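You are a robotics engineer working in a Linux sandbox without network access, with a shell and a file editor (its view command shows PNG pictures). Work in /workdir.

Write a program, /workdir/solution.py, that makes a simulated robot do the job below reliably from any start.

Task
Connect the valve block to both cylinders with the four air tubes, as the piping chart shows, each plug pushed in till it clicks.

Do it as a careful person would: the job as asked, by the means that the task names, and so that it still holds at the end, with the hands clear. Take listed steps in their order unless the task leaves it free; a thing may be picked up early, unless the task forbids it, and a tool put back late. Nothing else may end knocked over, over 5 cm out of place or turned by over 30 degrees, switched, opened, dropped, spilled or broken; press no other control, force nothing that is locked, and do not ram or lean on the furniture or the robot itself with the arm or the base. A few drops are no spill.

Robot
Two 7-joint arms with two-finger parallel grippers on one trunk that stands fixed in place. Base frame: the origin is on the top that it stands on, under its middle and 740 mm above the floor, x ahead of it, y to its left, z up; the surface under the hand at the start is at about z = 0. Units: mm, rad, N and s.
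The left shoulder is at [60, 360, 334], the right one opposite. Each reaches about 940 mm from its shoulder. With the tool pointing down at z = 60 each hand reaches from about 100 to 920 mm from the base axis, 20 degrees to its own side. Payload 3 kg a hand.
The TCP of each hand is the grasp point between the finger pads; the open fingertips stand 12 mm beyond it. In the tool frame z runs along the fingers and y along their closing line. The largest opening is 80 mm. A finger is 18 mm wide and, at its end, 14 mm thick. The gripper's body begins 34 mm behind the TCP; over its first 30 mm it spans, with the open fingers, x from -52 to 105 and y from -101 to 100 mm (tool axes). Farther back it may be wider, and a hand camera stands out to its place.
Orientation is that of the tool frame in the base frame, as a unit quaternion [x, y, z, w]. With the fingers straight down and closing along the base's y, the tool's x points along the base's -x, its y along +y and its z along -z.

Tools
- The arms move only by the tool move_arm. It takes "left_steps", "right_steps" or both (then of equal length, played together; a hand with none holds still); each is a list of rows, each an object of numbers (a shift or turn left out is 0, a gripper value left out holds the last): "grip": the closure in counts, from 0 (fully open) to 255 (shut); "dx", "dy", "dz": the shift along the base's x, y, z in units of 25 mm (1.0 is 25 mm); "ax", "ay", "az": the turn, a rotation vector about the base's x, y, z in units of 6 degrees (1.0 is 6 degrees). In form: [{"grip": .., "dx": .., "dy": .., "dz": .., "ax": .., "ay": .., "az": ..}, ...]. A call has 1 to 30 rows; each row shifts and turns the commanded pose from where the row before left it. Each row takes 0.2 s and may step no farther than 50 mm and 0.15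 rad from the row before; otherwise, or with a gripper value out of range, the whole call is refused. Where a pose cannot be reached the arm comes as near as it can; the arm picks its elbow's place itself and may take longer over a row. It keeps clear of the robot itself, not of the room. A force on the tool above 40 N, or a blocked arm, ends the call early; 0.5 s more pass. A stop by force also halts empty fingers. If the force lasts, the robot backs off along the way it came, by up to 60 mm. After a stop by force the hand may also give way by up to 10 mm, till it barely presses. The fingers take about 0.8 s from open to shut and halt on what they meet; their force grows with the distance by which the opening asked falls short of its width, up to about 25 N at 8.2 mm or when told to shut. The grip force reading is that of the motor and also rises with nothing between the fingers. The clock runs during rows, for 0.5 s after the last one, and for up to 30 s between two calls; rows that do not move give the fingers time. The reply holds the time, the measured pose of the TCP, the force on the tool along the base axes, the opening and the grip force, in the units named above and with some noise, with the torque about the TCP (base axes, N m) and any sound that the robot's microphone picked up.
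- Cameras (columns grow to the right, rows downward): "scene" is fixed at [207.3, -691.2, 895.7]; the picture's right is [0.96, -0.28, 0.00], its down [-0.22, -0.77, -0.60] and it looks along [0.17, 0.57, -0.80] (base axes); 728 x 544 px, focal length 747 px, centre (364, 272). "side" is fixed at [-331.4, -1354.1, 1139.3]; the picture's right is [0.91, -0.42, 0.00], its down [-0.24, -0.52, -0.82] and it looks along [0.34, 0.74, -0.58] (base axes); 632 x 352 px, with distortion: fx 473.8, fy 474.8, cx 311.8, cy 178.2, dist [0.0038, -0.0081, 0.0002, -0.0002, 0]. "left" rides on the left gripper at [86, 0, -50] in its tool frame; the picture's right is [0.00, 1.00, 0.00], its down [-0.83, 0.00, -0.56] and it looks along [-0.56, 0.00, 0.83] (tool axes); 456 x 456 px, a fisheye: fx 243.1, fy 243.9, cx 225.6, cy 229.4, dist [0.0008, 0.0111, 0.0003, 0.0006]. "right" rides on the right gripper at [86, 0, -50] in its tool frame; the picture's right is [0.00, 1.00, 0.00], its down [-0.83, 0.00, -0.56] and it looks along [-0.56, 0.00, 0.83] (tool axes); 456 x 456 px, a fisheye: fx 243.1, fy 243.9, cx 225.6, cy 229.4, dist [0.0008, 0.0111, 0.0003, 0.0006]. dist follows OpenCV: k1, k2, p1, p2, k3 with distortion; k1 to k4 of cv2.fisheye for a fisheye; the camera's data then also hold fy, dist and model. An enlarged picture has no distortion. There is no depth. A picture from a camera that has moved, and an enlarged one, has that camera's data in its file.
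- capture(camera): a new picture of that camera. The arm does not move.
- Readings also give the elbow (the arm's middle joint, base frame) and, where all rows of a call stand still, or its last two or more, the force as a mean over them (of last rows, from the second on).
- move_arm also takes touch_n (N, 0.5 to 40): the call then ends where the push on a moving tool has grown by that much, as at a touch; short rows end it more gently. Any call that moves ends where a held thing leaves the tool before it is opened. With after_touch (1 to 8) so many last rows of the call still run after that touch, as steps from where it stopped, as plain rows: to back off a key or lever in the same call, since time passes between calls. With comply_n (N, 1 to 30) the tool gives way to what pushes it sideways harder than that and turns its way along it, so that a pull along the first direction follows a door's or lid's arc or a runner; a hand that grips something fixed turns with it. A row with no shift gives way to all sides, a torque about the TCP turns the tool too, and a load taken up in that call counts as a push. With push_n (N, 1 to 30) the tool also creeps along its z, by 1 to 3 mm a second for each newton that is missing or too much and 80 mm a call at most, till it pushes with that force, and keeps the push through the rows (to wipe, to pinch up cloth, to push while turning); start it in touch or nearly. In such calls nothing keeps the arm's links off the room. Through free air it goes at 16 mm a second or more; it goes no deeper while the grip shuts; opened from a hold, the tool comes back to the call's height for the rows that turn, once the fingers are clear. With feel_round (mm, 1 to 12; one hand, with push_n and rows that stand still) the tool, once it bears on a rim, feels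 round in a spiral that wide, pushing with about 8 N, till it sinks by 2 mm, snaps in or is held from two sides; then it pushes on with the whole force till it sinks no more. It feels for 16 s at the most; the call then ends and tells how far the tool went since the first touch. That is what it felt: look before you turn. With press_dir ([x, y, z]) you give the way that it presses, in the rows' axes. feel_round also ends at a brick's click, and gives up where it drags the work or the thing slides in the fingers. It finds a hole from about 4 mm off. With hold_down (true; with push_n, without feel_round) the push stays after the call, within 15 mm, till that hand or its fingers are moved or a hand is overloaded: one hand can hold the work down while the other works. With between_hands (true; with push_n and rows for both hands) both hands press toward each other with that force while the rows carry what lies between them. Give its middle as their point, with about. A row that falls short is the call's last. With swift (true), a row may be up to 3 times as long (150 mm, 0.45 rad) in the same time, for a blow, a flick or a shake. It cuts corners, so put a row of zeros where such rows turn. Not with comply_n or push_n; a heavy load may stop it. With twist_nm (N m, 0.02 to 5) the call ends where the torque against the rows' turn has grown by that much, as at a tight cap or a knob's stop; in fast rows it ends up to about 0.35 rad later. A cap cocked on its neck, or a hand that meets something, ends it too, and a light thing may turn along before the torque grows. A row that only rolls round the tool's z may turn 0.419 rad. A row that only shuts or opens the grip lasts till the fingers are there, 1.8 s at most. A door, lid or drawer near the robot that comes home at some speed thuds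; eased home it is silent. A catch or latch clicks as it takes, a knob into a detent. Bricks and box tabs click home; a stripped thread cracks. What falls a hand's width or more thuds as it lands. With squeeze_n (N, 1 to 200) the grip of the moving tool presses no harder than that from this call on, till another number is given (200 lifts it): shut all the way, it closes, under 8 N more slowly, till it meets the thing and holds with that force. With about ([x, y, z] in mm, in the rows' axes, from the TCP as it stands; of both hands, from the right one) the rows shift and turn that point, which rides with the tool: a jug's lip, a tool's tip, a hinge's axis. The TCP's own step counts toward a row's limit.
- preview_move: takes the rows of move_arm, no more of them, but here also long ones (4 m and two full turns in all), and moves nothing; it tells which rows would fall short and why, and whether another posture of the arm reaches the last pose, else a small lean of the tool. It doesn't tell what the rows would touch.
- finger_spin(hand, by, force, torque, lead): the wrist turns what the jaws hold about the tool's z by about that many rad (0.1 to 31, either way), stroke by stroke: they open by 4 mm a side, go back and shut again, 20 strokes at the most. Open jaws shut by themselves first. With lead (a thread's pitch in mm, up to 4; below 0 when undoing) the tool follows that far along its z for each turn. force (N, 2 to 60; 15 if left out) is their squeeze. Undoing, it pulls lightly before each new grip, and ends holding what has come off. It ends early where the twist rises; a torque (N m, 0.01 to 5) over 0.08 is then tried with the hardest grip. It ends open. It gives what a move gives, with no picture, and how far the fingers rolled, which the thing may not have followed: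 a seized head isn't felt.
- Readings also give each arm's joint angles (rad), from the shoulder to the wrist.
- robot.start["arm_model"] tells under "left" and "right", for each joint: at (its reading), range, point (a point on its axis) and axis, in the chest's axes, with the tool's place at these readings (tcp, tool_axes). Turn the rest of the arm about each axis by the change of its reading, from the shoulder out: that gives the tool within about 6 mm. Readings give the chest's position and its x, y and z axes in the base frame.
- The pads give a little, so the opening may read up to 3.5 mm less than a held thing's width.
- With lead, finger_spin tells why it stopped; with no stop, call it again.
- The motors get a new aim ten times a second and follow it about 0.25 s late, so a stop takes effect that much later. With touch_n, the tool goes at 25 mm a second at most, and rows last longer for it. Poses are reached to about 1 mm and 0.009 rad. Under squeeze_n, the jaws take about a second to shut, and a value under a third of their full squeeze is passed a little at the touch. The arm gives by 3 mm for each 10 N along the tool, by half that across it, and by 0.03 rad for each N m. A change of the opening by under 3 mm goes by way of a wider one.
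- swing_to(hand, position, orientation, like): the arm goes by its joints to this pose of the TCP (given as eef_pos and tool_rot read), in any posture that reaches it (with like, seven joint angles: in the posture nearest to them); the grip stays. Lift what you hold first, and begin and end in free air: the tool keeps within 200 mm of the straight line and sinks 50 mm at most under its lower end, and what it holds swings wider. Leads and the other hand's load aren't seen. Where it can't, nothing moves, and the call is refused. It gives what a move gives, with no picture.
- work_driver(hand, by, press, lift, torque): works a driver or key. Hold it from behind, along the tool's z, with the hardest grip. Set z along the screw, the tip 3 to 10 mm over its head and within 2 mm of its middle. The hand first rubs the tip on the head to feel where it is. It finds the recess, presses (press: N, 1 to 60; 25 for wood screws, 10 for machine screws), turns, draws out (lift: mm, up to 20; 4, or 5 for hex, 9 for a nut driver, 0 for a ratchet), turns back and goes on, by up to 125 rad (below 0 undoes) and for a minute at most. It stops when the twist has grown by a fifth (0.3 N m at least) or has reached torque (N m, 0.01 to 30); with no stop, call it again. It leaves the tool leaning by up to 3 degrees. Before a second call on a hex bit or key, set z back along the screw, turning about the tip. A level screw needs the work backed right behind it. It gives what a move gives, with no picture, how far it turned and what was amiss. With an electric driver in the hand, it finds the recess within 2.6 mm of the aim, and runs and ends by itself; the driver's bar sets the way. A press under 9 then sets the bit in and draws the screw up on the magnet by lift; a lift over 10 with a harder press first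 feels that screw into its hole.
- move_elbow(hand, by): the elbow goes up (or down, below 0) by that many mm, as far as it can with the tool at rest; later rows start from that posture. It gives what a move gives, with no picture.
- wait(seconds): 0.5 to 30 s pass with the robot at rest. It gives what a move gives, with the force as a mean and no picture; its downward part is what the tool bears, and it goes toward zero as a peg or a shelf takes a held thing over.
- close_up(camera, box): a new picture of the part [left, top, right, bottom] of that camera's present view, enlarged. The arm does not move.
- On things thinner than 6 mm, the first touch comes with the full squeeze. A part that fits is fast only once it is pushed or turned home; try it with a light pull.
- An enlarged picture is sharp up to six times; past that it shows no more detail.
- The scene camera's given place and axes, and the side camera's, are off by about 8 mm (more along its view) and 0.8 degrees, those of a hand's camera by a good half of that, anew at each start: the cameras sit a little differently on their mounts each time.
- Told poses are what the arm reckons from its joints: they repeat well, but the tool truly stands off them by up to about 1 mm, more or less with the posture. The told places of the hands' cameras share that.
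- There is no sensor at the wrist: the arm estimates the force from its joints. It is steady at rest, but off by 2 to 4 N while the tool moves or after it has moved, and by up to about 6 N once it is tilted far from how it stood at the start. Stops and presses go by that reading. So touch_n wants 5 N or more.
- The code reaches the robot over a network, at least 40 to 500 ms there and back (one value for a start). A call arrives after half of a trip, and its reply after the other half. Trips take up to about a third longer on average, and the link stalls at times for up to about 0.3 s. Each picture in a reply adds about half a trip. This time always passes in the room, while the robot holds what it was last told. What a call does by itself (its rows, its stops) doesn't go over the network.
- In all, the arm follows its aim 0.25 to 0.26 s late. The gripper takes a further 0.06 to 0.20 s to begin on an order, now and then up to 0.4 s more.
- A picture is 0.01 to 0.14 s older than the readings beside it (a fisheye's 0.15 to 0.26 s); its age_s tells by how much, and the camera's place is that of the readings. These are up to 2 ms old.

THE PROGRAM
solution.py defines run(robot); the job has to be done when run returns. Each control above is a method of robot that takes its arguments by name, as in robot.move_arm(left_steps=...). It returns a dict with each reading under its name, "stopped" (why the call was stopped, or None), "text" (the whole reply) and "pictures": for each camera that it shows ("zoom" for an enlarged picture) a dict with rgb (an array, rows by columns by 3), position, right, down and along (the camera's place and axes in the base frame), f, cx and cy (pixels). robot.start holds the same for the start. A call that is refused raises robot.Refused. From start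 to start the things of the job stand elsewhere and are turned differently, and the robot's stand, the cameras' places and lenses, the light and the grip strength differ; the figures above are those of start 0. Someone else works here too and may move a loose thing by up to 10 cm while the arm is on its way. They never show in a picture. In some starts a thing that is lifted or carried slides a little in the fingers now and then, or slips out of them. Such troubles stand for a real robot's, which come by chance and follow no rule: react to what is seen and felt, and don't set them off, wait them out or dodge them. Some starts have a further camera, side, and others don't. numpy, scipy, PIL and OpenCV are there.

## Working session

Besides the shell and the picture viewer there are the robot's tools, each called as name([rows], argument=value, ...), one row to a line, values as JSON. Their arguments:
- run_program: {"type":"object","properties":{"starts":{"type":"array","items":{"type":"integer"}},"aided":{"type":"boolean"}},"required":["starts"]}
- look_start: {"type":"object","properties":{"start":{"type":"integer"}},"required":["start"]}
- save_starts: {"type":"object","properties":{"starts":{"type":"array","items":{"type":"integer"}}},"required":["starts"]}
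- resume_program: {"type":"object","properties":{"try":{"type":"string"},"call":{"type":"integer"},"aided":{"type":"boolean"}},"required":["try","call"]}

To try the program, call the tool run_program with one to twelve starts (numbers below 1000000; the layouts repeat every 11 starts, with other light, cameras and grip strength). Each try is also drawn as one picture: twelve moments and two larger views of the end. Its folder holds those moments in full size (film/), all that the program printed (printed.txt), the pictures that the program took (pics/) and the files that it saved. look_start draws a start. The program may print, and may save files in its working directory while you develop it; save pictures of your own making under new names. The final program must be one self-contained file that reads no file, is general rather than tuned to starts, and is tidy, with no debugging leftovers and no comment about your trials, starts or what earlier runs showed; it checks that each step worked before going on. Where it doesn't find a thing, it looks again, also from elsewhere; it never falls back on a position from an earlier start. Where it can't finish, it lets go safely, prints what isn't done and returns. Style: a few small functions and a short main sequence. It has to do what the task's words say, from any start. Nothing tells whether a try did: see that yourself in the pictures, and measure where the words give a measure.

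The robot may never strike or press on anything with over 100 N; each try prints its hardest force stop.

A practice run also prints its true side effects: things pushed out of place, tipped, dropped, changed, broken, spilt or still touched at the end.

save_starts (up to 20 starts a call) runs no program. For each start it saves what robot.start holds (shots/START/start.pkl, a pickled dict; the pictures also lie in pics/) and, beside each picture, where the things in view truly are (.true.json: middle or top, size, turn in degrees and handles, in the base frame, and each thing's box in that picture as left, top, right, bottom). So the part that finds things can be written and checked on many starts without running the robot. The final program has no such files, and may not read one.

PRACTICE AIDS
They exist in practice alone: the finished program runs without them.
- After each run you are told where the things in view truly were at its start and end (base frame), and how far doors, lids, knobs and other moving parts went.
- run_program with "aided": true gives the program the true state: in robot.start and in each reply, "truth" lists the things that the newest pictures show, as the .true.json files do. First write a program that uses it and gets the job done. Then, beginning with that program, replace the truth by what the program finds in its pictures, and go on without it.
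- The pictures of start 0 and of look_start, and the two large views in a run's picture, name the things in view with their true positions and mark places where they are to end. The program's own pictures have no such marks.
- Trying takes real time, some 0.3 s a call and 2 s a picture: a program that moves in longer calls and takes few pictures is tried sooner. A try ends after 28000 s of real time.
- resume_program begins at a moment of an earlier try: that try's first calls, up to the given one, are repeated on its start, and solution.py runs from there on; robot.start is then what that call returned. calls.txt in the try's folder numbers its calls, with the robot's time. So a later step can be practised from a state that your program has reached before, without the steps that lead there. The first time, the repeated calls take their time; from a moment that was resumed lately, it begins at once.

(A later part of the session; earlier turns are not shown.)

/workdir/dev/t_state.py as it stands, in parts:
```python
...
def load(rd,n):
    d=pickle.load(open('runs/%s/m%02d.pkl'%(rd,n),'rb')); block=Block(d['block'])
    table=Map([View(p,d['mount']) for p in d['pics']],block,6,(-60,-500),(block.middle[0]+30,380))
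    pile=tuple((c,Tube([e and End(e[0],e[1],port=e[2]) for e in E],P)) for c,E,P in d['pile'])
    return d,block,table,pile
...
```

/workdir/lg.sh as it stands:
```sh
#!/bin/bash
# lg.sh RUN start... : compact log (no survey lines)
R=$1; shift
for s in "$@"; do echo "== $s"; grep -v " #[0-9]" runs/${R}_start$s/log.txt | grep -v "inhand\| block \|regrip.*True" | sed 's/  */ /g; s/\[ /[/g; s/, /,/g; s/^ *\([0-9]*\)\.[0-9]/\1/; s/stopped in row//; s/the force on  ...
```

```bash
cd /workdir && cat src/f_plan.py
```

```text
# ---------------------------------------------------------------- choosing the next move

# A pile is the tubes as (colour, tube) pairs; where two of them cross, the later one lies on top.
# A step of a plan: the tube at this place in the pile is taken by this hold, and the pile becomes this one.
Step = namedtuple("Step", "cost place hold pile")
# A move for an arm: grip, go along way, then push the plug into port or let go. Goal is the hold it leads to.
Move = namedtuple("Move", "kind colour grip way port goal")
BURDEN = 0.8


def filled_ports(pile):
    return {port for _, tube in pile for port in tube.ports}


def next_pair(pile):
    """The colour and ports that the next loose tube goes to; none while one is half connected."""
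    filled = filled_ports(pile)
    if all(PARTNER[port] in filled for port in filled):
        for colour, *ports in CHART:
            if not filled & set(ports) and any(c == colour and not tube.ports for c, tube in pile):
                return colour, ports
    return None, []


class Planner:
    """Searches for the cheapest steps from the tubes as they are seen to the next plug's going in."""

    def __init__(self, table, block, setbacks):
        self.table, self.block, self.setbacks = table, block, setbacks
        brass = cv2.morphologyEx(table.layers["brass"], cv2.MORPH_OPEN, np.ones((9, 9))) > 0.5
        bulky = cv2.morphologyEx(table.layers["filled"] * table.open * table.seen, cv2.MORPH_OPEN,
                                 np.ones((41, 41))) > 0.7
        tops = np.select([bulky, brass, ~table.seen], [175.0, 42.0, 55.0], -50.0)
        tops[[0, -1]] = tops[:, [0, -1]] = 55.0
        table.layers["top"] = cv2.dilate(tops, np.ones((11, 11)))
        table.layers["gap"] = cv2.distanceTransform((~brass).astype(np.uint8), cv2.DIST_L2, 3)
        self.lanes = [lane for lane in LANES if table.at("gap", lane.balls).min() > 30]
        self.lane_costs = np.array([lane.points[:, 0].mean() / 150 + 0.25 * (lane.points[0, 1] > 0) for lane in self.lanes]) - 0.45
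        self.bends = {port: [bent(block, port, load) for load in np.arange(2.25, 5.1, 0.25)] for port in PORTS}
        self.loops = {port: looped(block, port) for port in PORTS}
        for name in ("holds", "crowding", "crossing", "astray", "plugging", "in_the_way", "on_lanes"):
            setattr(self, name, functools.cache(getattr(self, name)))

    def awkwardness(self, poses):
        """The cost of low poses for their nearness to the robot, the block and other things."""
        points = hand_points(poses, HAND)
        depth, along, z = np.moveaxis(self.block.local(points), -1, 0)
        top = self.table.at("top", points)
        for front, width, height in ((-9, 255, 7), (-2, 262, 83), (1, 62, 109), (22, 62, 132)):
            top = np.maximum(top, np.where((depth > front) & (abs(along) < width), height, -50))
        margin = reach_margin(poses)
        cost = 0.4 * ramp(-margin, -20, 0) + 10 * ramp(-margin, 0, 25)
        for place, weight in self.setbacks:
            cost += weight * (abs(poses - place).max(-1) < (30 if place[4] < 0 and weight < NEVER else 12))
        return cost + NEVER * ((z < top).any(-1) | (margin < -25))

    def hazard(self, before, after):
        """The cost of a tube's sliding from one place to another near things that it could upset."""
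        gaps = self.table.at("gap", np.linspace(before, before * 0 + after, 9)).min(1)
        return max(0, min(gaps[0], 45) - gaps.min()) / 8

    def holds(self, tube):
        """The poses of a tube's holds, and what each costs whatever the other tubes do."""
        grips, exist = grips_on(tube, self.block)
        cost = self.awkwardness(grips) + NEVER * ~exist + OVERHANG / 500 * (KIND == "tube")
        if tube.ports and tube.doubt[0]:
            shifts = np.outer([-1, 1], [tube.doubt[0], 0, 0, 0, 0])[:, None]
            cost[0, :2] += 0.4 * np.minimum(self.awkwardness(grips[0, :2] + shifts), 3).sum(0)
        return grips, cost + self.hazard(tube.points, [200, 0, 0]) * ~SLIDING

    def crowding(self, tube, other):
        """For each hold on a tube, the cost of another one's being near the fingers or under the hand."""
        grips, own = self.holds(tube)
        cost, usable = np.zeros(own.shape), own < NEVER
        room = finger_room(KIND[usable], grips[usable], other.balls)
        spread = 5 + np.hypot(tube.doubt[AT[usable], None], other.balls[:, 4])
        cost[usable] = (0.4 * ramp(-room, -25, -4) + 7 * ramp(-room / spread, -1, 1)).max(1)
        if other.ports:
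            depth, along, z = np.moveaxis(self.block.local(hand_points(grips, HAND)), -1, 0)
            for port in other.ports:
                cost += NEVER * ((depth > -46) & (abs(along - PORTS[port]) < 14) & (z < 57)).any(-1)
        return cost * np.where(SLIDING, 0.4, 1)

    def crossing(self, a, b):
        """How likely it is that two tubes lie across each other."""
        a, b = a.balls, b.balls
        spread = 5 + np.hypot(a[:, 4, None], b[:, 4])
        return ramp((a[:, 3, None] + b[:, 3] - cdist(a[:, :2], b[:, :2])) / spread, -1, 0.3).max()

    def astray(self, tube):
        """How far (mm) a loose tube reaches into the room that the loops will take up."""
        return 0 if tube.ports else max(self.block.local(tube.points)[:, 0].max() + 152, 0)

    def progress(self, pile):
        """Grows with each plug put in and each tube laid by. The tube that is next needn't be laid by."""
        strays = [colour for colour, tube in pile if self.astray(tube)]
        return 5 * len(filled_ports(pile)) - len(strays) * (strays != [next_pair(pile)[0]])

    def due(self, pile):
        """The places in the pile of the tubes that progress waits for."""
        next_colour = next_pair(pile)[0]
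        needs = [(len(tube.ports) == 1, self.astray(tube) > 0, colour == next_colour and not tube.ports)
                 for colour, tube in pile]
        return next((np.flatnonzero(need) for need in zip(*needs) if any(need)), [])

    def costs(self, pile, place):
        """The cost of each hold on the tube at this place in the pile."""
        tube = pile[place][1]
        cost = self.holds(tube)[1]
        for k, (_, other) in enumerate(pile):
            if k != place:
                burden = (k > place) * self.crossing(tube, other) * (BURDEN + 1.5 * bool(other.ports))
                cost = cost + self.crowding(tube, other) + burden * ~SLIDING
        return cost

    def plugging(self, tube, port):
        """The cost of each hold for putting its plug into a port, so that a plain loop comes of it."""
        grips = self.holds(tube)[0]
        turn = np.sign(PORTS[PARTNER[port]] - PORTS[port])
        clear_of_valves = (LEAN == PITCH) | (abs(PORTS[port]) > 170)
        in_reach = (LEAN == 0) | (arm_for(grips) * self.block.port(port)[1] > -315)
        fits = (KIND == "plug") & (grips[..., 3] * turn < 30 * bool(tube.ports)) & clear_of_valves & in_reach
        return np.where(fits, 0.1 * (LEAN == 0), NEVER)

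    def in_the_way(self, other, port):
        """What another tube adds to the cost of each way in which a tube from this port may come to lie."""
        return np.array([self.crowding(bend, other)[0, 0] for bend in self.bends[port]])

    def landing(self, port, tube, others):
        """The best new way for a tube to lie from this port, with the cost of taking its free plug then."""
        bends = self.bends[port]
        as_now = bool(tube.ports) & (cdist([bend.points[0] for bend in bends], tube.points[:1])[:, 0] < 15)
        costs = [self.holds(bend)[1][0, 0] for bend in bends] + NEVER * as_now
        costs = costs + sum(self.in_the_way(other, port) for other in others)
        return costs.min(), bends[costs.argmin()]

    def on_lanes(self, other):
        """For each lane, the cost of laying a tube there, across this one or close by its right plug."""
        def hindrance(a, b):
            plug = min(a.points[[0, LAST]], key=lambda point: point[1]) - [0, ON_PLUG, 0]
            return ramp(-cdist([plug], b.balls[:, :3]).min(), -45, -20)

        weight = 3 if other.ports else 0.8 if self.astray(other) else 0.25
        return np.array([weight * self.crossing(lane, other) + 0.5 * hindrance(lane, other)
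                         + 0.5 * hindrance(other, lane) for lane in self.lanes])

    def slides(self, pile, place, costs):
        """The steps in which the shut fingers slide the tube at this place in the pile, and any that they meet."""
        for hold in zip(*np.nonzero(SLIDING & (costs < 4))):
            start = self.holds(pile[place][1])[0][hold]
            stop = stroke_end(start, self.block)
            after = tuple((colour, swept(tube, start, stop)) for colour, tube in pile)
            cost = 0.6 + costs[hold] + self.awkwardness(stop) + max(OVERHANG[hold] - 50, 0) / 100
            for (_, tube), (_, moved) in zip(pile, after):
                cost += 0.7 * (moved is not tube) + self.hazard(tube.points, moved.points)
                if tube.ports and tube is not pile[place][1]:
                    cost += 1.5 * (cdist(np.linspace(start, stop, 8)[:, :2], tube.balls[:, :2]).min() < 16)
            yield Step(cost, place, hold, after)

    def places(self, pile, place):
        """Where the tube at this place in the pile can be carried, with what that adds to each hold's cost."""
        (colour, tube), (next_colour, ports) = pile[place], next_pair(pile)
        others = [other for _, other in pile if other is not tube]
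        if tube.ports and PARTNER[tube.ports[0]] not in filled_ports(pile):
            yield self.plugging(tube, PARTNER[tube.ports[0]]), self.loops[PARTNER[tube.ports[0]]]
        for port in ports * (colour == next_colour and not tube.ports):
            cost, bend = self.landing(port, tube, others)
            yield self.plugging(tube, port) + 0.8 * cost + sum(map(self.astray, others)) / 3, bend
        if tube.ports:
            options = [(0.5, self.landing(tube.ports[0], tube, others)[1])]
        else:
            options = zip(self.lane_costs + 0.2 * (colour == next_colour) + sum(map(self.on_lanes, others)), self.lanes)
        arms = arm_for(self.holds(tube)[0])
        for cost, after in options:
            puts, awkward = self.holds(after)
            if after is not tube and after not in others:
                yield 1 + cost + 0.5 * awkward[0] + NEVER * (SLIDING | (arms != arm_for(puts[0]))), after

    def carries(self, pile, place, costs):
        """The steps in which the tube at this place is carried: the best two of each sort."""
        options, sorts = [(costs + extra, after) for extra, after in self.places(pile, place)], []
        for total, after in sorted(options, key=lambda option: option[0].min()):
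            hold = divmod(total.argmin(), total.shape[1])
            sorts.append((hold[0], len(after.ports), self.astray(after) > 0))
            if sorts.count(sorts[-1]) <= 2:
                yield Step(total[hold], place, hold, pile[:place] + pile[place + 1:] + ((pile[place][0], after),))

    def steps(self, pile, depth):
        """The steps worth thinking of: at first any, later on only those that carry a tube which is due."""
        for place in self.due(pile) if depth else range(len(pile)):
            if len(pile[place][1].ports) < 2:
                costs = self.costs(pile, place)
                yield from self.carries(pile, place, costs)
                yield from () if depth else self.slides(pile, place, costs)

    def search(self, start):
        """The first of the cheapest three steps to some progress, else any that shifts a due tube, or None."""
        queue, count, level = [(0, 0, 0, start, None)], itertools.count(1), self.progress(start)
        while queue:
            spent, _, depth, pile, first = heapq.heappop(queue)
            if pile is None:
                return first
            for step in filter(lambda step: step.cost < 15, self.steps(pile, depth)):
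                if self.progress(step.pile) > level and not SLIDING[step.hold]:
                    heapq.heappush(queue, (spent + step.cost, next(count), 0, None, first or step))
                elif depth < 2:
                    heapq.heappush(queue, (spent + step.cost, next(count), depth + 1, step.pile, first or step))
                if not depth and step.place in self.due(start):
                    heapq.heappush(queue, (step.cost + 7 + 3 * SLIDING[step.hold], next(count), 0, None, step))
        return None

    def move(self, pile, step):
        (colour, tube), hold, after = pile[step.place], step.hold, step.pile[-1][1]
        kind, grip = KIND[hold], self.holds(tube)[0][hold]
        if SLIDING[hold]:
            stop = stroke_end(grip, self.block)
            return Move(kind, colour, grip, [stop], None, stop)
        port = next((p for p in after.ports if p not in tube.ports), None)
        goal = self.holds(after)[0][0, 0 if port else hold[1]]
        put = at_port(self.block, port, 48, grip) if port else goal + [0, 0, 4, 0, 0]
        if tube.ports:
            way = way_across(grip, put, 115 if port else 60 + 0.4 * OVERHANG[hold])
        else:
            way = way_over(grip, TUBE_LENGTH + 55 - OVERHANG[hold], tube.points[LAST * (1 - hold[0])],
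                           after.ends[0 if port else 1], put)
        return Move(kind, colour, grip, way, port, goal)
```

```bash
cd /workdir && cat src/g_act.py; cat dev/wrap.py
```

```text
# ---------------------------------------------------------------- looking

SURVEY = ([25, 75, 225, 275], [127, 75, 327, 275], [226, 75, 426, 275])
AIM = [128, 72, 328, 272]


def stand_back(arm):
    here = arm.pose()
    arm.go(*[raised(p, max(p[2], here[2])) for p in way_to(here)[::-1]])
    arm.to_lookout()


def locate_block(arm):
    """Find the ports, and with them how this arm's camera sits. Gives whether that worked."""
    for aside in (0, -60, 60):
        arm.go(LOOK + [0, aside, 0, 0, 0])
        views = [arm.view()]
        block = find_block(views[0])
        if block:
            x, y = min(block.middle[0] - 75, 300), block.middle[1] / 2
            for place in ([x - 20, y, 190, 0, 0], [x, y + 70, 130, -35, 0],
                          [x, y, 110, 0, PITCH], [x, y - 70, 130, 35, 0]):
                arm.go(np.array(place))
                views.append(arm.view())
            stand_back(arm)
            fit = calibrate([view.picture for view in views], block)
            if fit:
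                arm.block, arm.mount = fit
                return True
    return False


def stacked(table, pile, foreseen):
    """The pile in the order that was foreseen, put right where one colour is seen to cover the other."""
    def place_before(pair):
        return np.argmin([cdist(pair[1].points, tube.points).min(1).mean() + 1e3 * (colour != pair[0])
                          for colour, tube in foreseen] or [0])

    pile = sorted(pile, key=place_before)
    for lower, upper in 2 * list(itertools.permutations(pile, 2)):
        a, b = (table.eye.onto(tube.points, table.z) for _, tube in (lower, upper))
        shared = a[cdist(a, np.linspace(b[:-1], b[1:], 4).reshape(-1, 3)).min(1) < 2.5]
        if lower[0] != upper[0] and len(shared) and pile.index(lower) > pile.index(upper):
            if table.at(upper[0], shared).mean() > 0.75:
                pile.remove(upper)
                pile.insert(pile.index(lower) + 1, upper)
    return tuple(pile)


def shows_plug(table, block, port):
    collar = block.collar(port) + np.outer([2, 5, 8], block.inward)
    return table.at(COLOUR[port], table.eye.onto(collar, table.z)).mean() > 0.25


def survey(arm, clicked, foreseen, aside):
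    """From the lookout or beside it: a map of the table, the ports that are filled, and the pile of tubes."""
    if aside:
        arm.go(LOOK + [0, aside, 0, 0, 0])
    views = [arm.view(box) for box in SURVEY]
    table = Map(views, arm.block, 6, (-60, -500), (arm.block.middle[0] + 30, 380))
    filled = {port for port in clicked if shows_plug(table, arm.block, port)}
    pile = [(colour, tube) for colour in ("blue", "black") for tube in
            find_tubes(table, arm.block, colour, [port for port in sorted(filled) if COLOUR[port] == colour])]
    return table, filled, stacked(table, pile, foreseen)


def aim(arm, move):
    """Look again from over a grip. Gives the grip put right, or None if the tube isn't there."""
    grip, ahead = move.grip, heading(move.grip[3])
    spot = grip[:3] * [1, 1, 0] + (7 if move.kind == "plug" else 4) * UP
    near = Map([arm.view(AIM)], arm.block, spot[2], spot[:2] - 75, spot[:2] + 75)
    if move.kind == "plug":
        for end in near.plugs(move.colour, near.open):
            shift, turn = end.rear + ON_PLUG * heading(end.yaw) - spot, wrap(end.yaw - grip[3])
            if end.score > 0.35 and np.linalg.norm(shift) < 14 and abs(turn) < 25:
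                return grip + [*shift, turn, 0]
        return None
    aside, turn = (a.reshape(-1, 1) for a in np.meshgrid(np.arange(-9, 9.1, 0.5), np.arange(-20, 21, 4)))
    shifts = aside * np.cross(UP, ahead)
    lines = spot + shifts[:, None] + np.arange(-10, 11, 2)[:, None] * heading(grip[3] + turn)
    near.layers["soft"] = blur(near.layers[move.colour], 2)
    fit = near.at("soft", lines).mean(1) - 0.005 * abs(aside[:, 0])
    return grip + [*shifts[fit.argmax()], 0, 0] if fit.max() > 0.4 else None


# ---------------------------------------------------------------- handling tubes

WIDTHS = {"plug": (12, 17.5), "tube": (2.5, 8)}
SEATED, ON_BODY, BEHIND_COLLAR = 13, 27, 55     # gaps between the face and the fingers at a plug in its port


def holding(arm, kind):
    return WIDTHS[kind][0] < arm.read("opening") < WIDTHS[kind][1]


def lower(arm, goal):
    """Bring the fingers down to a pose, feeling for what is in the way. Gives how far (mm) they stay over it."""
    if arm.pose()[2] > goal[2] + 30:
        arm.go(raised(goal, goal[2] + 25), step=25)
    for step in (5, 2):
        stopped = arm.go(goal, step=step, touch_n=8)
        if arm.pose()[2] < goal[2] + 2:
            break
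        if "blocked" in str(stopped):
            arm.drop_elbow()
    return arm.pose()[2] - goal[2]


def take(arm, move):
    """Grip a tube. Gives the pose at which the fingers have it, or None."""
    if arm.go(*way_to(move.grip)):
        return None
    across = -arm.side * move.grip[1]
    if not 30 < across < 90:
        arm.take_posture(way_to(move.grip)[-1], REACHING_ACROSS if across > 30 else FOLDED_BACK)
    arm.grip(OPENING[move.kind])
    grip = aim(arm, move)
    if grip is not None and lower(arm, grip) < 2.5:
        arm.grip(0)
        if holding(arm, move.kind):
            return arm.pose()
        arm.grip(OPENING[move.kind])
    return None


def carry(arm, kind, way):
    """Take what the fingers hold along a way, up to its last pose but one. Gives whether they still have it."""
    return not arm.go(*way[:-1], step=18) and holding(arm, kind)


def lay_down(arm, kind, place):
    """Let go at a place on the table or, if the arm doesn't get down there, farther out."""
    down = any(lower(arm, place + [ahead, 0, 0, 0, 0]) < 15 for ahead in (0, 40, 80))
    arm.grip(OPENING[kind] + 2)
    return down


def put_back(arm, kind, way):
    """Go back along a way, as far as the fingers have come, and let go where it began."""
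    here = np.linalg.norm(np.array(way)[1:, :3] - arm.pose()[:3], axis=1).argmin() + 1
    if arm.read("opening") > WIDTHS["tube"][0]:
        arm.go(*way[here:0:-1], step=18)
        lay_down(arm, kind, way[0] + [0, 0, 3, 0, 0])


def slide(arm, move):
    """Rake or shove a tube over the table with the shut fingers. Gives whether they got down to it."""
    if arm.go(*way_to(move.grip)):
        return False
    arm.grip(0)
    down = lower(arm, move.grip) < 6
    if down and arm.go(move.goal, step=5, touch_n=12):
        arm.go(move.goal + [0, 0, 1, 0, 0], step=5, touch_n=12)
    return down


def press_anew(arm, port, grip, gap):
    """Grip what sticks out of a port at this gap from the face, and push. Gives whether there was anything."""
    arm.grip(OPENING["plug"])
    arm.go(at_port(arm.block, port, gap, grip), step=5, touch_n=10)
    there = arm.grip(0) > WIDTHS["tube"][0]
    if there:
        arm.go(at_port(arm.block, port, max(gap - 22, SEATED), grip), step=2, touch_n=24)
    return there


def push_home(arm, port, grip):
    """Push the held plug into its port. Gives whether it clicked.

    If it meets the rim, the hand feels for the hole. If it slides in the fingers, they push from behind it.
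    """
    def on_rim():
        return arm.block.local(arm.pose()[:3])[0] < -ON_BODY

    arm.heard("snap")
    arm.go(at_port(arm.block, port, 48, grip), step=5)
    arm.go(at_port(arm.block, port, SEATED, grip), step=2, touch_n=24)
    if "snap" not in arm.sounds and on_rim():
        arm.play([row()] * 3, push_n=22, feel_round=6, press_dir=arm.block.inward.tolist())
    for gap in () if on_rim() else (BEHIND_COLLAR, ON_BODY) * 2:
        if "snap" in arm.sounds or not press_anew(arm, port, grip, gap):
            break
    return arm.heard("snap")


def leave_port(arm):
    arm.grip(OPENING["plug"] + 2)
    arm.go(arm.pose() - [*14 * arm.block.inward, 0, 0], step=5)


def plug_in(arm, move, grip):
    """Bring the held plug down before its port and push it in. Gives whether it clicked."""
    clicked = lower(arm, move.way[-1]) < 15 and holding(arm, "plug") and push_home(arm, move.port, grip)
    if clicked:
        leave_port(arm)
    else:
        arm.go(move.way[-1], step=5, touch_n=20)
        arm.heard("pop")
    return clicked


def perform(arm, move):
    """Make a move. Gives whether it went as meant."""
    if move.kind not in OPENING:
        return slide(arm, move)
    grip = take(arm, move)
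    if grip is None:
        return False
    if carry(arm, move.kind, move.way):
        if not move.port:
            return lay_down(arm, move.kind, move.way[-1])
        if plug_in(arm, move, grip):
            return True
    put_back(arm, move.kind, [grip] + move.way)
    return False


def press_again(arm, port):
    """Press the plug in a port once more."""
    grip = on_table(0 * UP, 0, PITCH * (arm.side * arm.block.port(port)[1] > -315))
    seat = at_port(arm.block, port, ON_BODY, grip)
    arm.go(raised(seat, 130))
    arm.grip(OPENING["plug"])
    if lower(arm, seat) < 2.5:
        all(press_anew(arm, port, grip, gap) for gap in (ON_BODY, BEHIND_COLLAR))
        leave_port(arm)
    arm.go(raised(arm.pose(), 130))


# ---------------------------------------------------------------- the job

class Job:
    def __init__(self, robot):
        self.arms = {side: Arm(robot, side) for side in (1, -1)}
        self.arm = None         # the one at work; the other is parked
        self.clicked = set()    # the ports in which a plug was heard to click
        self.filled = set()     # those of them in which it was seen at the last look
        self.foreseen = ()      # the pile as the last move should have left it
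        self.setbacks = []      # (pose, cost) of holds that were out of reach or have been tried

    def use(self, side):
        if self.arm is not self.arms[side]:
            self.rest()
            self.arm = self.arms[side]
            self.arm.to_lookout()
        return self.arm

    def rest(self):
        if self.arm:
            self.arm.park()
        self.arm = None

    def get_ready(self):
        for arm in self.arms.values():
            arm.park()
        return all(locate_block(self.use(side)) for side in (-1, 1))

    def choose(self, table, pile):
        """The best move whose whole way an arm can go, with that arm at hand, or None."""
        for _ in range(10):
            planner = Planner(table, self.arm.block, self.setbacks)
            step = planner.search(pile)
            if not step:
                break
            move = planner.move(pile, step)
            arm, approach = self.use(arm_for(move.grip).item()), way_to(move.grip) + [move.grip]
            if arm.can_reach(*approach, *move.way):
                self.foreseen = step.pile
                return move
            self.setbacks += [(move.grip, 0.7), (move.goal, 2)] if arm.can_reach(*approach) else [(move.grip, NEVER)]
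        return None

    def next_move(self):
        """Look, if need be from elsewhere too, and give the move to make. None when done or at a loss."""
        for aside, last_resort in ((0, False), (70, False), (-70, False), (1, True)):
            table, self.filled, pile = survey(self.arm, self.clicked, self.foreseen, aside)
            if self.filled == set(PORTS):
                break
            if last_resort:
                self.setbacks.clear()
            move = (len(pile) == len(CHART) or last_resort) and self.choose(table, pile)
            if move:
                return move
        return None

    def secure_plugs(self):
        """After the sound of a plug coming loose, press them all in again."""
        if any([arm.heard("pop") for arm in self.arms.values()]):
            for port in sorted(self.clicked, key=PORTS.get):
                press_again(self.use(1 if self.arm.block.port(port)[1] < 0 else -1), port)
            stand_back(self.arm)

    def connect(self):
        """Look, make the best move, and so on till all the ports are filled."""
        for move in itertools.islice(iter(self.next_move, None), 70):
            done = perform(self.arm, move)
            self.setbacks.append((move.grip, 0.7 if done else 1.5))
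            if done and move.port:
                self.clicked.add(move.port)
            stand_back(self.arm)
            self.secure_plugs()


def run(robot):
    job = Job(robot)
    if job.get_ready():
        job.connect()
    job.rest()
    missing = [port for port in PORTS if port not in job.filled]
    print("Not done: no plug in " + ", ".join(missing) if missing else "All four tubes are connected.")
# ===== practice-only wrapper =====
import pickle,time,traceback
np.set_printoptions(precision=1,suppress=True,linewidth=200)
_log=open('log.txt','a'); _n=[0]; _J=[None]; _last={}; _t0=time.time()
def log(*a):
    print('%6.1f'%_last.get('t',0),*a,file=_log,flush=True)
def _wrap(cls,name,post=None,pre=None):
    f=globals()[name] if cls is None else getattr(cls,name)
    def g(*a,**k):
        if pre: pre(*a,**k)
        r=f(*a,**k)
        if post: post(r,*a,**k)
        return r
    if cls is None: globals()[name]=g
    else: setattr(cls,name,g)
_mapinit=Map.__init__
def _mi(self,views,*a): _mapinit(self,views,*a); self.views=views; _last['map']=self
Map.__init__=_mi
def _call(r,s,control,**k):
    if r.get('truth') is not None and r.get('pictures'): _last['truth']=r.get('truth')
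    if r.get('time_s') is not None: _last['t']=r['time_s']
    if control=='preview_move': _last['preview']=r['text']; return
    sh=[v for a,v in r.items() if 'out of reach' in a and control=='move_arm']
    if sh: log('        fell short',np.array(r[s.name+'_eef_pos']),sh[0][:90])
    h=r.get('heard'); st=r.get('stopped')
    if k.get('touch_n')==24: p=s.block.local(np.array(r[s.name+'_eef_pos'])); log('     press',h,p,np.array(r[s.name+'_ft_force']),'op',r[s.name+'_opening'],'touch' if st else '')
    elif h or (st and 'as much as was asked' not in st):
        log('       ',control,'heard',h,'stop',st and st[11:100],np.array(r.get(s.name+'_eef_pos',[])),{a:b for a,b in k.items() if 'steps' not in a and control=='move_arm'})
_wrap(Arm,'call',_call)
def _survey(r,arm,clicked,foreseen,aside=0):
    table,plugged,pile=r; plugged==clicked or log('     UNSEEN',clicked-plugged); tubes=[t for _,t in pile]; _n[0]+=1; _last['table'],_last['tubes'],_last['pile']=table,tubes,pile
    cv2.imwrite('m%02d.jpg'%_n[0],draw_map(table.views,table,tubes))
    pickle.dump(dict(pics=[v.picture for v in table.views],mount=arm.mount,block=arm.block.pose,plugged=set(plugged),truth=_last.get('truth'),setbacks=list(_J[0].setbacks),
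        pile=[(c,[e and (e.rear,e.yaw,e.port) for e in t.ends],t.points) for c,t in pile]),open('m%02d.pkl'%_n[0],'wb'))
    log('#%d'%_n[0],arm.name[0],aside or '',' | '.join(c[:3]+' '+' '.join('-' if not e else SHORT(e.port) if e.port else '(%d,%d,%d)'%(*e.rear[:2],e.yaw) for e in t.ends) for c,t in pile))
    if _n[0]>MAXN or time.time()-_t0>4500: raise KeyboardInterrupt
SHORT=lambda p:p if len(p)==2 else p[0]+p.split()[1][0]
_wrap(None,'survey',_survey)
_wrap(Job,'get_ready',pre=lambda s:_J.__setitem__(0,s))
_wrap(None,'locate_block',lambda r,a:log('block',a.name,r and a.block.pose))
def _mv(m,P,pile,s): _last['step']=s
_wrap(Planner,'move',_mv)
def _perf(arm,m):
    s=_last['step']; tb=_last['tubes'][s.place]; after=s.pile[s.place if SLIDING[s.hold] else -1][1]
    kind='FINISH' if len(after.ports)==2 else 'START' if m.port else 'SLIDE' if SLIDING[s.hold] else 'BEND' if tb.ports else 'RELAY'
    log('  ',kind,s.place,'c%.1f'%s.cost,m.kind,STEPS[s.hold],m.grip.round().astype(int).tolist(),m.port and SHORT(m.port) or '','->',*['(%d,%d,%d)'%(*e.rear[:2],e.yaw) for e in after.ends if not e.port])
    t=_last['table']; cv2.imwrite('m%02d.jpg'%_n[0],draw_map(t.views,t,_last['tubes'],[[m.grip[:3]]+[p[:3] for p in m.way],after.points[::3]]))
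_wrap(None,'perform',lambda r,a,m:r or log('     FAILED',a.pose(),a.read('opening')),_perf)
_wrap(None,'slide',lambda r,a,m:np.abs(a.pose()-m.goal).max()<4 or log('     slide short',a.pose()-m.goal,a.read('ft_force'),a.reply['stopped']))
def _aim(r,arm,h):
    m=_last['map']; ex=[]
    if r is not None:
        u,n=heading(r[3]),heading(r[3]+90); w=OPENING[h.kind]/2
        ex=[[r[:3]+a*u+sg*b*n for a,b in ((-6,w),(12,w),(12,w+14),(-6,w+14),(-6,w))] for sg in (1,-1)]
    cv2.imwrite('a%02d.jpg'%_n[0],draw_map(m.views,m,[],ex,2.5))
    pickle.dump(dict(pics=[v.picture for v in m.views],mount=arm.mount,block=arm.block.pose,truth=_last.get('truth'),move=tuple(h)),open('a%02d.pkl'%_n[0],'wb'))
    if r is None or abs(r-h.grip).max()>4: log('     aim',None if r is None else r-h.grip)
_wrap(None,'aim',_aim)
_wrap(None,'lower',lambda r,a,g:r<2.5 or log('     lower short %.1f'%r,g))
def _hand(a,tag):
    if not INHAND: return
    pic=a.view([176,280,276,380]).picture; p=a.pose()
    cv2.imwrite('%s%02d.jpg'%(tag,_n[0]),pic['rgb'][::-1,::-1,::-1])
    T=[t for t in _last.get('truth') or [] if 'tube plug' in t['name']]; rel=None
    if T:
        t=min(T,key=lambda t:np.linalg.norm(np.array(t['centre'])-p[:3])); d=np.array(t['centre'])-p[:3]
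        rel=(np.array([d@heading(p[3]),d@heading(p[3]+90),d[2]]),t.get('tilt'),round(t['centre'][2]))
    pickle.dump(dict(pic=pic,mount=a.mount,pose=p,rel=rel,block=a.block.pose),open('%s%02d.pkl'%(tag,_n[0]),'wb'))
    rel is None or (abs(rel[0][1])<1.5 and abs(rel[1] or 0)<3) or log('     inhand',rel)
_wrap(None,'take',lambda r,a,m:r is None and log('     take failed op',a.read('opening'),'z %.1f'%a.pose()[2]))
_wrap(None,'carry',lambda r,a,k,w:r or log('     carry failed op',a.read('opening'),a.pose()))
_wrap(None,'push_home',None,lambda a,p,g:_hand(a,'p'))
_wrap(None,'press_anew',lambda r,a,p,g,gap:r or log('     nothing to regrip',p,gap))
_wrap(Arm,'can_reach',lambda r,s,*p:r or log('     unreachable',s.name,len(p),p[2].round(),p[-1].round(),_last['preview'][:150].replace('\n',' ')))
_main=run
def run(robot):
    try: _main(robot)
    except KeyboardInterrupt: log('CAP')
    except Exception:
        log(traceback.format_exc()); raise
    log('END plugged',len(_J[0].filled),'real %.0f cpu %.0f'%(time.time()-_t0,time.process_time()))
```

```bash
cd /workdir && W=170 ./lg.sh 031 123456 10019 | head -150; ls runs/031_start3005 | head -80 | tr '\n' ' '
```

```text
== 123456
70 RELAY 1 c3.5 plug 0 [209,156,16,91,20] -> (160,196,81) (105,-171,-98)
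113 SLIDE 2 c1.3 rake -4 [279,113,16,180,-38] -> (180,80,106) (304,-290,-73)
145 RELAY 2 c3.8 tube 2 [212,50,13,122,0] -> (160,196,85) (130,-174,-94)
212 RELAY 2 c3.5 plug 0 [104,-183,16,-100,20] -> (80,-196,-90) (80,176,90)
276 RELAY 2 c2.6 tube 2 [197,188,16,82,20] -> (140,196,88) (130,-175,-91)
336 SLIDE 1 c1.5 shove 1 [101,-100,16,-2,-38] -> (279,-414,-88) (202,-97,125)
344 lower short 10.7 [101.2 -100.1 16.3 -1.9 -38. ]
344 slide short [-87.7 2. 11. -0.3 -13.2] [2.7 -0.9 4.6]  3 (left hand): touch
344 FAILED [101.4 -101. 27. -2.2 -38.2] 0.0
348 SLIDE 1 c2.9 shove 1 [102,-98,16,-2,-38] -> (203,-95,123) (278,-413,-89)
365 lower short 11.6 [101.9 -98.3 16.3 -1.9 -38. ]
365 slide short [-87.2 2. 11.9 -0.1 -12.8] [-0.5 0. 2.9]  3 (left hand): touch
365 FAILED [102.1 -99.3 27.9 -2.1 -37.8] 0.0
369 SLIDE 1 c1.4 shove 8 [145,-140,16,-2,-38] -> (161,-94,128) (279,-412,-80)
387 lower short 4.4 [145.3 -140.2 16.3 -1.9 -38. ]
391 slide short [-6.8 -1.1 4.5 -0.5 -1.6] [0.8 1.4 3.7]  4 (left hand): touch
395 SLIDE 1 c1.3 shove 1 [143,-100,16,-2,-38] -> (287,-426,-87) (207,-95,123)
412 lower short 10.7 [142.8 -99.7 16.3 -1.9 -38. ]
412 slide short [-46. 0.7 11. -0.1 -13.2] [3. 2. 2.1]  3 (left hand): touch
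412 FAILED [143.3 -100.6 27. -2. -38.2] 0.0
416 SLIDE 1 c1.4 shove 8 [185,-145,16,-2,-38] -> (200,-95,122) (288,-428,-87)
434 lower short 4.2 [185.1 -144.6 16.3 -1.9 -38. ]
438 slide short [-4.9 -0.8 4.4 0.2 -0.7] [3.5 1.4 3.6]  5 (left hand): touch
459 unreachable right 22 [205. -105. 13. 118. 0.] [159. 180. 17. 85. 0.] right  row 20 (row 20: the arm would meet the robot's body; short by 57.0 mm and 0.0 rad; another
459 RELAY 1 c2.2 plug 0 [192,-81,13,118,0] -> (200,196,89) (195,-175,-90)
518 RELAY 3 c1.8 plug 0 [177,-185,16,-94,20] -> (140,-196,-88) (130,175,91)
577 SLIDE 1 c3.6 shove 5 [126,154,16,2,-38] -> (206,196,76) (70,-168,-116)
587 lower short 5.1 [126.3 154.5 16.3 2.1 -38. ]
591 slide short [-3. 0.4 4. 0.1 -0.5] [-4.3 -2.9 12.8] None
612 RELAY 3 c2.3 plug 0 [187,-201,16,-75,20] -> (140,-196,-88) (130,175,91)
672 RELAY 1 c3.8 plug 0 [219,198,16,62,20] -> (160,196,95) (194,-174,-84)
727 START 3 c0.2 plug 0 [193,-186,13,-85,0] SI -> (195,-49,67)
764 press None [-21.5 -196.1 49.2] [-17.6 5. 1.5] op 14.5 
772 press snap [-40.5 -197.4 52.3] [-14.6 2.9 5.9] op 4.9 
795 FINISH 3 c1.5 plug 0 [162,-48,16,83,20] 1B ->
806 aim [-0.1 4.8 0. 0.5 0. ]
825 press snap [-16.5 20.5 54.2] [-10.2 -2.2 -0.5] op 12.8 
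831 fell short [295.8 -119.8 200.3] row 1 (row 1: joint 6 at its end (1 is at the shoulder); short by 37.0 mm and 0.122 rad)
852 SLIDE 1 c5.0 shove 14 [110,-82,16,-2,-38] -> (163,-196,-87) (98,179,120)
868 RELAY 1 c3.8 tube 14 [193,-84,13,-109,0] -> (100,-196,-86) (79,175,93)
913 RELAY 0 c3.3 tube 12 [54,-120,13,-105,0] -> (60,-196,-93) (80,175,86)
927 swing_to heard None stop [54.8 -120.5 129.6] {}
964 START 3 c1.9 plug 0 [60,-206,16,-92,20] SO -> (195,23,67)
986 move_arm heard None stop row 10 (left hand): the held thing left the tool; the commanded pose is now the measured [96. -203.2 111.1] {}
986 carry failed op 0.0 [96. -203.2 111.1 -91.4 20. ]
986 FAILED [96. -203.2 111.1 -91.4 20. ] 0.0
996 START 0 c3.3 plug 0 [52,-217,16,-95,20] SO -> (195,23,67)
1040 press None [-18. -123.8 53.1] [-11. 5.1 0.7] op 14.5 
1048 press snap [-44. -125.7 53.9] [-22.7 4.2 2.4] op 4.9 
1077 SLIDE 3 c1.5 shove -4 [161,52,16,2,-38] -> (209,22,74)
1090 FINISH 3 c0.1 plug 0 [208,27,16,63,20] 1A ->
1126 press snap [-16.6 60.6 54.1] [-10.9 0.3 -1.7] op 14.2 
1132 fell short [295.9 -80.8 191.1] row 4 (row 4: joint 6 at its end (1 is at the shoulder); short by 9.0 mm and 0.0 rad)
1133 fell short [294.9 -79.5 193.2] row 1 (row 1: joint 6 at its end (1 is at the shoulder); short by 32.0 mm and 0.122 rad)
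1137 RELAY 2 c6.5 tube 2 [119,163,16,104,20] -> (140,196,80) (80,-171,-99)
1156 lower short 4.6 [118.6 163.3 15.7 104.2 20. ]
1156 take failed op 14.2 z 20.3
1156 FAILED [119.5 163.2 20.3 104.1 20.1] 14.2
1166 RELAY 3 c7.5 tube 2 [119,162,13,104,0] -> (200,196,71) (80,-156,-108)
1185 lower short 5.0 [118.8 162.2 13.3 103.8 0. ]
1185 take failed op 14.2 z 18.3
1185 FAILED [119.3 163.2 18.3 103.6 0.4] 14.2
1196 RELAY 3 c9.1 tube 2 [119,162,16,104,20] -> (140,196,80) (80,-171,-99)
1249 SLIDE 0 c1.8 rake 5 [178,140,16,180,-38] -> (134,178,82) (160,-191,-74)
1292 START 3 c0.0 plug 0 [83,-182,16,-103,20] 2B -> (194,86,67)
1330 press None [-17.7 -59.9 54.5] [-11. 4.8 1.6] op 14.5 
1338 press snap [-46.8 -61.1 53.8] [-7.7 2.8 0.5] op 5.2 touch
1366 SLIDE 3 c2.2 shove 8 [123,4,16,2,-38] -> (208,74,72)
1381 FINISH 3 c0.2 plug 0 [229,77,16,59,20] CI ->
1408 press None [-21.6 196.9 55.6] [-19.4 -4.3 4.5] op 12.5 
1415 press snap [-43.6 196.5 52.9] [-2.2 -1.3 -1.8] op 4.9 touch
1438 SLIDE 0 c6.7 rake 8 [188,-126,16,-180,-38] -> (111,-187,-91) (146,172,104)
1450 lower short 5.7 [187.8 -126. 16.3 -179.9 -38. ]
1453 slide short [29.8 -0.2 5.1 -0.2 -6.3] [-0.4 0.3 3. ]  4 (left hand): touch
1475 RELAY 0 c6.6 plug 0 [142,197,16,103,20] -> (200,196,71) (80,-156,-108)
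1533 START 3 c0.0 plug 0 [71,-166,16,-111,20] 2A -> (137,122,84)
1572 press snap [-19.7 -19.6 52.5] [-22.3 4.8 2.5] op 14.5 
1598 FINISH 3 c0.0 plug 0 [118,128,16,89,20] CO ->
1627 press snap [-18.8 124.2 54. ] [-12.4 -0.8 -0.6] op 14.5 
1646 END plugged 8 real 2973 cpu 285
== 10019
55 SLIDE 1 c1.4 rake 5 [230,-90,16,-180,-38] -> (173,240,76) (188,-127,-72)
89 RELAY 1 c1.4 plug 0 [183,-137,16,-89,20] -> (100,-196,-86) (79,175,93)
163 SLIDE 2 c1.3 rake 1 [236,56,16,180,-38] -> (282,-303,-70) (175,64,104)
186 unreachable right 22 [180. 44. 16. 106. 20.] [63. 180. 20. 101. 20.] right  row 23 (row 23: the arm would meet the robot's body; short by 7.0 mm and 0.0 rad; another 
186 RELAY 2 c2.7 plug 0 [173,72,16,98,20] -> (60,196,100) (130,-169,-79)
203 aim [-0.9 3.5 0. 9.3 0. ]
232 lower short 3.0 [57.8 207.3 19.7 100.8 20. ]
236 fell short [57.7 207.2 117.7] row 3 (row 3: the arm would meet the robot's body; short by 7.0 mm and 0.0 rad)
243 RELAY 0 c2.5 plug 0 [235,252,13,94,0] -> (200,196,89) (195,-175,-90)
318 RELAY 3 c2.0 plug 0 [200,-185,16,-89,20] -> (160,-196,-85) (130,174,94)
361 RELAY 0 c4.7 tube 2 [47,-190,16,-104,20] -> (60,-196,-93) (80,175,86)
421 START 3 c2.7 plug 0 [60,-206,16,-98,20] SI -> (194,51,67)
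471 press None [-18.1 -196.2 54.7] [-11.8 0.9 3.4] op 14.6 
479 press snap [-43.7 -197.3 53.7] [-22.2 3.2 0.8] op 5.3 
509 SLIDE 3 c2.1 shove -4 [156,72,16,2,-38] -> (205,41,75)
518 lower short 5.2 [156.4 71.9 16.3 2. -38. ]
525 FINISH 3 c0.4 plug 0 [206,48,16,69,20] 1B ->
555 press snap [-15.5 20.1 53.7] [-10.6 -2.1 -0.9] op 14.4 
565 RELAY 2 c2.7 plug 0 [101,209,16,107,20] -> (200,196,71) (80,-156,-108)
588 move_arm heard None stop row 6 (right hand): the force on the tool passed its limit at 40 N (the readings are from [99.3 211.2 22.9] {'touch_n': 8}
589 lower short 7.2 [99.2 209.1 15.7 107.6 20. ]
589 take failed op 22.4 z 22.9
589 FAILED [98.8 211.7 22.9 107.8 20.4] 22.4
619 START 0 c8.8 plug 0 [108,-204,16,-95,20] SO -> (195,123,67)
634 lower short 6.5 [105.6 -203.5 15.7 -96.4 20. ]
634 take failed op 22.4 z 22.2
634 FAILED [105.8 -205.1 22.2 -96.6 20. ] 22.4
644 START 1 c10.3 plug 0 [107,-204,16,-96,20] SO -> (194,123,67)
667 lower short 5.8 [105.6 -205.5 15.7 -95.3 20. ]
667 take failed op 22.4 z 21.5
667 FAILED [105.6 -206.8 21.5 -95.6 20.1] 22.4
678 RELAY 3 c9.1 tube 2 [110,-178,16,-97,20] -> (80,-196,-90) (80,176,90)
702 lower short 12.2 [108.1 -178.1 15.7 -97.2 20. ]
702 take failed op 14.3 z 27.9
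702 FAILED [108.6 -178.2 27.9 -97.1 20. ] 14.3
712 RELAY 1 c10.0 tube 6 [114,-144,13,-97,0] -> (80,-196,-90) (80,176,90)
736 lower short 5.3 [111.7 -144.2 13.3 -96.8 0. ]
736 take failed op 14.3 z 18.6
736 FAILED [112.2 -145. 18.6 -97. 0.5] 14.3
747 START 0 c10.1 plug 0 [160,-211,16,-87,20] SO -> (181,123,70)
796 press snap [-18.3 -124.4 53.8] [-14.4 3.2 3.3] op 14.6 
825 FINISH 3 c0.2 plug 0 [175,133,16,71,20] 1A ->
852 press snap [-16.1 60. 53.2] [-11. -1.8 -0.2] op 14.6 
879 START 2 c10.1 plug 0 [130,-175,16,-94,20] 2B -> (182,187,70)
887 aim [-3.3 -4.1 0. -0.4 0. ]
893 lower short 5.2 [126.5 -178.9 15.7 -94.5 20. ]
893 take failed op 22.2 z 20.9
893 FAILED [126. -179.5 20.9 -94.4 20.3] 22.2
903 RELAY 3 c9.9 tube 2 [129,-149,16,-92,20] -> (60,-196,-111) (194,150,68)
927 lower short 3.9 [127.2 -149. 15.7 -91.8 20. ]
927 take failed op 14.0 z 19.6
927 FAILED [127.8 -149.1 19.6 -91.6 20.4] 14.0
954 SLIDE 3 c1.7 shove 8 [117,113,16,2,-38] -> (107,-193,-106) (193,180,83)
971 RELAY 3 c1.3 plug 0 [212,191,16,74,20] -> (60,196,93) (80,-175,-86)
1040 START 2 c1.9 plug 0 [112,-180,16,-90,20] 2B -> (121,179,88)
1080 press snap [-18.1 -60.3 53.6] [-11.1 4.4 5.5] op 14.6 
1107 FINISH 3 c0.0 plug 0 [142,192,16,83,20] CI ->
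1136 press snap [-16.8 196.2 53. ] [-9.2 -3.5 0.5] op 14.6 
1159 START 2 c0.2 plug 0 [71,-187,16,-92,20] 2A -> (104,214,93)
1200 press snap [-16.4 -20.3 54.2] [-15.5 1.6 1.1] op 14.6 
1227 unreachable right 8 [103. 228. 16. 94. 20.] [276. 84. 54. 0. 20.] right  row 9,10,11 (row 9: the arm would meet the robot's body; short by 19.0 mm and 0.0 rad; anoth
1227 unreachable right 3 [103. 228. 16. 94. 20.] [103. 228. 16. 94. 20.] right  row 9,10 (row 9: the arm would meet the robot's body; short by 19.0 mm and 0.0 rad; no cle
1227 SLIDE 3 c1.7 shove 8 [105,152,16,2,-38] -> (192,221,81)
1245 BEND 3 c1.9 tube 8 [193,166,13,61,0] -> (68,198,104)
1285 FINISH 3 c0.0 plug 0 [67,208,16,103,20] CO ->
1323 press None [-17.2 124. 54.3] [-10.9 -2.8 -0.1] op 14.6 
1332 press snap [-43.7 124.8 54. ] [-22.6 -2.8 0. ] op 5.1 
1349 END plugged 8 real 2452 cpu 219
a01.jpg a01.pkl a02.jpg a02.pkl a04.jpg a04.pkl a05.jpg a05.pkl a07.jpg a07.pkl a08.jpg a08.pkl a09.jpg a09.pkl a11.jpg a11.pkl a13.jpg a13.pkl a14.jpg a14.pkl a15.jpg a15.pkl a16.jpg a16.pkl a17.jpg a17.pkl a18.jpg a18.pkl a19.jpg a19.pkl a20.jpg a20.pkl calls.txt film film.png log.txt m01.jpg m01.pkl m02.jpg m02.pkl m03.jpg m03.pkl m04.jpg m04.pkl m05.jpg m05.pkl m06.jpg m06.pkl m07.jpg m07.pkl m08.jpg m08.pkl m09.jpg m09.pkl m10.jpg m10.pkl m11.jpg m11.pkl m12.jpg m12.pkl m13.jpg m13.pkl m14.jpg m14.pkl m15.jpg m15.pkl m16.jpg m16.pkl m17.jpg m17.pkl m18.jpg m18.pkl m19.jpg m19.pkl m20.jpg m20.pkl m21.jpg m21.pkl pics printed.txt 
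```

```bash
cd /workdir && ls runs | sed 's/_start.*//' | uniq -c | tr '\n' ' '; cat > dev/t_seat.py <<'E'
import pickle,glob,numpy as np,collections
vals=collections.defaultdict(list)
for f in sorted(glob.glob('runs/0[12]*/m*.pkl')):
    try: d=pickle.load(open(f,'rb'))
    except Exception as e: continue
    T=d.get('truth')
    if not T: continue
    for t in T:
        if 'plug' in t['name'] and 'centre' in t and t['centre'][2]>40 and t['centre'][0]>300:
            vals[(f.split('/')[1],round(t['centre'][1]/4)*4)].append((round(t['centre'][0],1),t.get('tilt'),t.get('turn',t.get('yaw'))))
            ex=t
print(ex)
for k,v in list(vals.items())[-120:]: print(k,sorted(set(x[0] for x in v)))
E
python dev/t_seat.py | awk '{print}' | tail -60; grep -h "pop" runs/03*/log.txt runs/027*/log.txt | head
```

```text
      1 002       1 003       1 004       1 005       1 006       1 007       1 008       1 009       1 010       1 011      10 012       7 013       1 014       3 015       1 016      12 017       2 018       1 019       3 020       4 021       3 022       4 023       4 024       4 025       8 026      11 027       1 029       1 030      12 031 ('022_start4', -100) [317.0]
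('022_start7', -236) [317.0]
('022_start7', -20) [317.0]
('022_start7', -164) [316.0]
('022_start7', 20) [317.0]
('022_start7', -60) [317.0]
('022_start7', 84) [317.0]
('026_start0', -236) [317.0]
('026_start0', -20) [317.0]
('026_start0', -164) [317.0]
('026_start0', 20) [317.0]
('026_start0', -100) [317.0]
('026_start0', 156) [317.0]
('026_start0', 84) [317.0]
('026_start1', -236) [317.0]
('026_start1', -20) [316.0]
('026_start1', -164) [317.0]
('026_start1', 20) [316.0]
('026_start1', 156) [317.0]
('026_start1', -100) [317.0]
('026_start1', 84) [317.0]
('026_start2', -236) [317.0]
('026_start2', -20) [317.0]
('026_start2', -164) [317.0]
('026_start2', 20) [317.0]
('026_start2', 156) [317.0]
('026_start2', -100) [317.0]
('026_start2', 84) [317.0]
('026_start3', -336) [317.0]
('026_start3', -120) [316.0]
('026_start3', -264) [316.0]
('026_start3', -80) [317.0]
('026_start5', -236) [317.0]
('026_start5', -20) [317.0]
('026_start5', -164) [317.0]
('026_start5', 20) [317.0]
('026_start5', -100) [317.0]
('026_start5', 156) [317.0]
('026_start5', -60) [315.0]
('026_start6', -336) [317.0]
('026_start6', -120) [317.0]
('026_start6', -264) [317.0]
('026_start6', -80) [317.0]
('026_start6', 56) [317.0]
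('026_start6', -200) [317.0]
('026_start6', -160) [317.0]
('026_start7', -236) [317.0]
('026_start7', -20) [317.0]
('026_start7', -164) [317.0]
('026_start7', 20) [316.0]
('026_start7', -100) [317.0]
('026_start7', 156) [317.0]
('026_start7', 84) [317.0]
('026_start9', -236) [317.0]
('026_start9', -20) [317.0]
('026_start9', -164) [317.0]
('026_start9', 20) [317.0]
('026_start9', -100) [317.0]
('026_start9', 156) [316.0]
('026_start9', 84) [317.0]
```

```bash
cd /workdir && tail -5 runs/031_start123456/calls.txt; grep -n "" runs/031_start123456/calls.txt | awk 'NR%1==0' | sed -n '1,3p'; grep -c "" runs/031_start3005/calls.txt; cat runs/031_start3005/printed.txt; grep -h "heard" runs/031*/log.txt runs/027*/log.txt | grep -v "heard None" | cut -c1-200 | head -30
```

```text
717 1636.6 s swing_to
718 1636.7 s close_up
719 1636.8 s close_up
720 1637.0 s close_up
721 1646.7 s move_arm
1:1 3.8 s move_arm
2:2 6.6 s move_arm
3:3 10.0 s move_arm
455
All four tubes are connected.
 571.9         move_arm heard thud stop row 17 (left hand): the held thing left the tool; the commanded pose is now the measured  [ 166.1 -160.7  205.4] {}
 781.0         move_arm heard snap stop row 3 (right hand): it sank and bears again, or is held from two sides; the commanded pos [309.5  84.1  58.3] {'push_n': 22, 'feel_round': 6, 'press_dir': [0.99
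 501.3         move_arm heard snap stop row 3 (right hand): it sank and bears again, or is held from two sides; the commanded pos [307.7  19.9  51.1] {'push_n': 22, 'feel_round': 6, 'press_dir': [0.99
```

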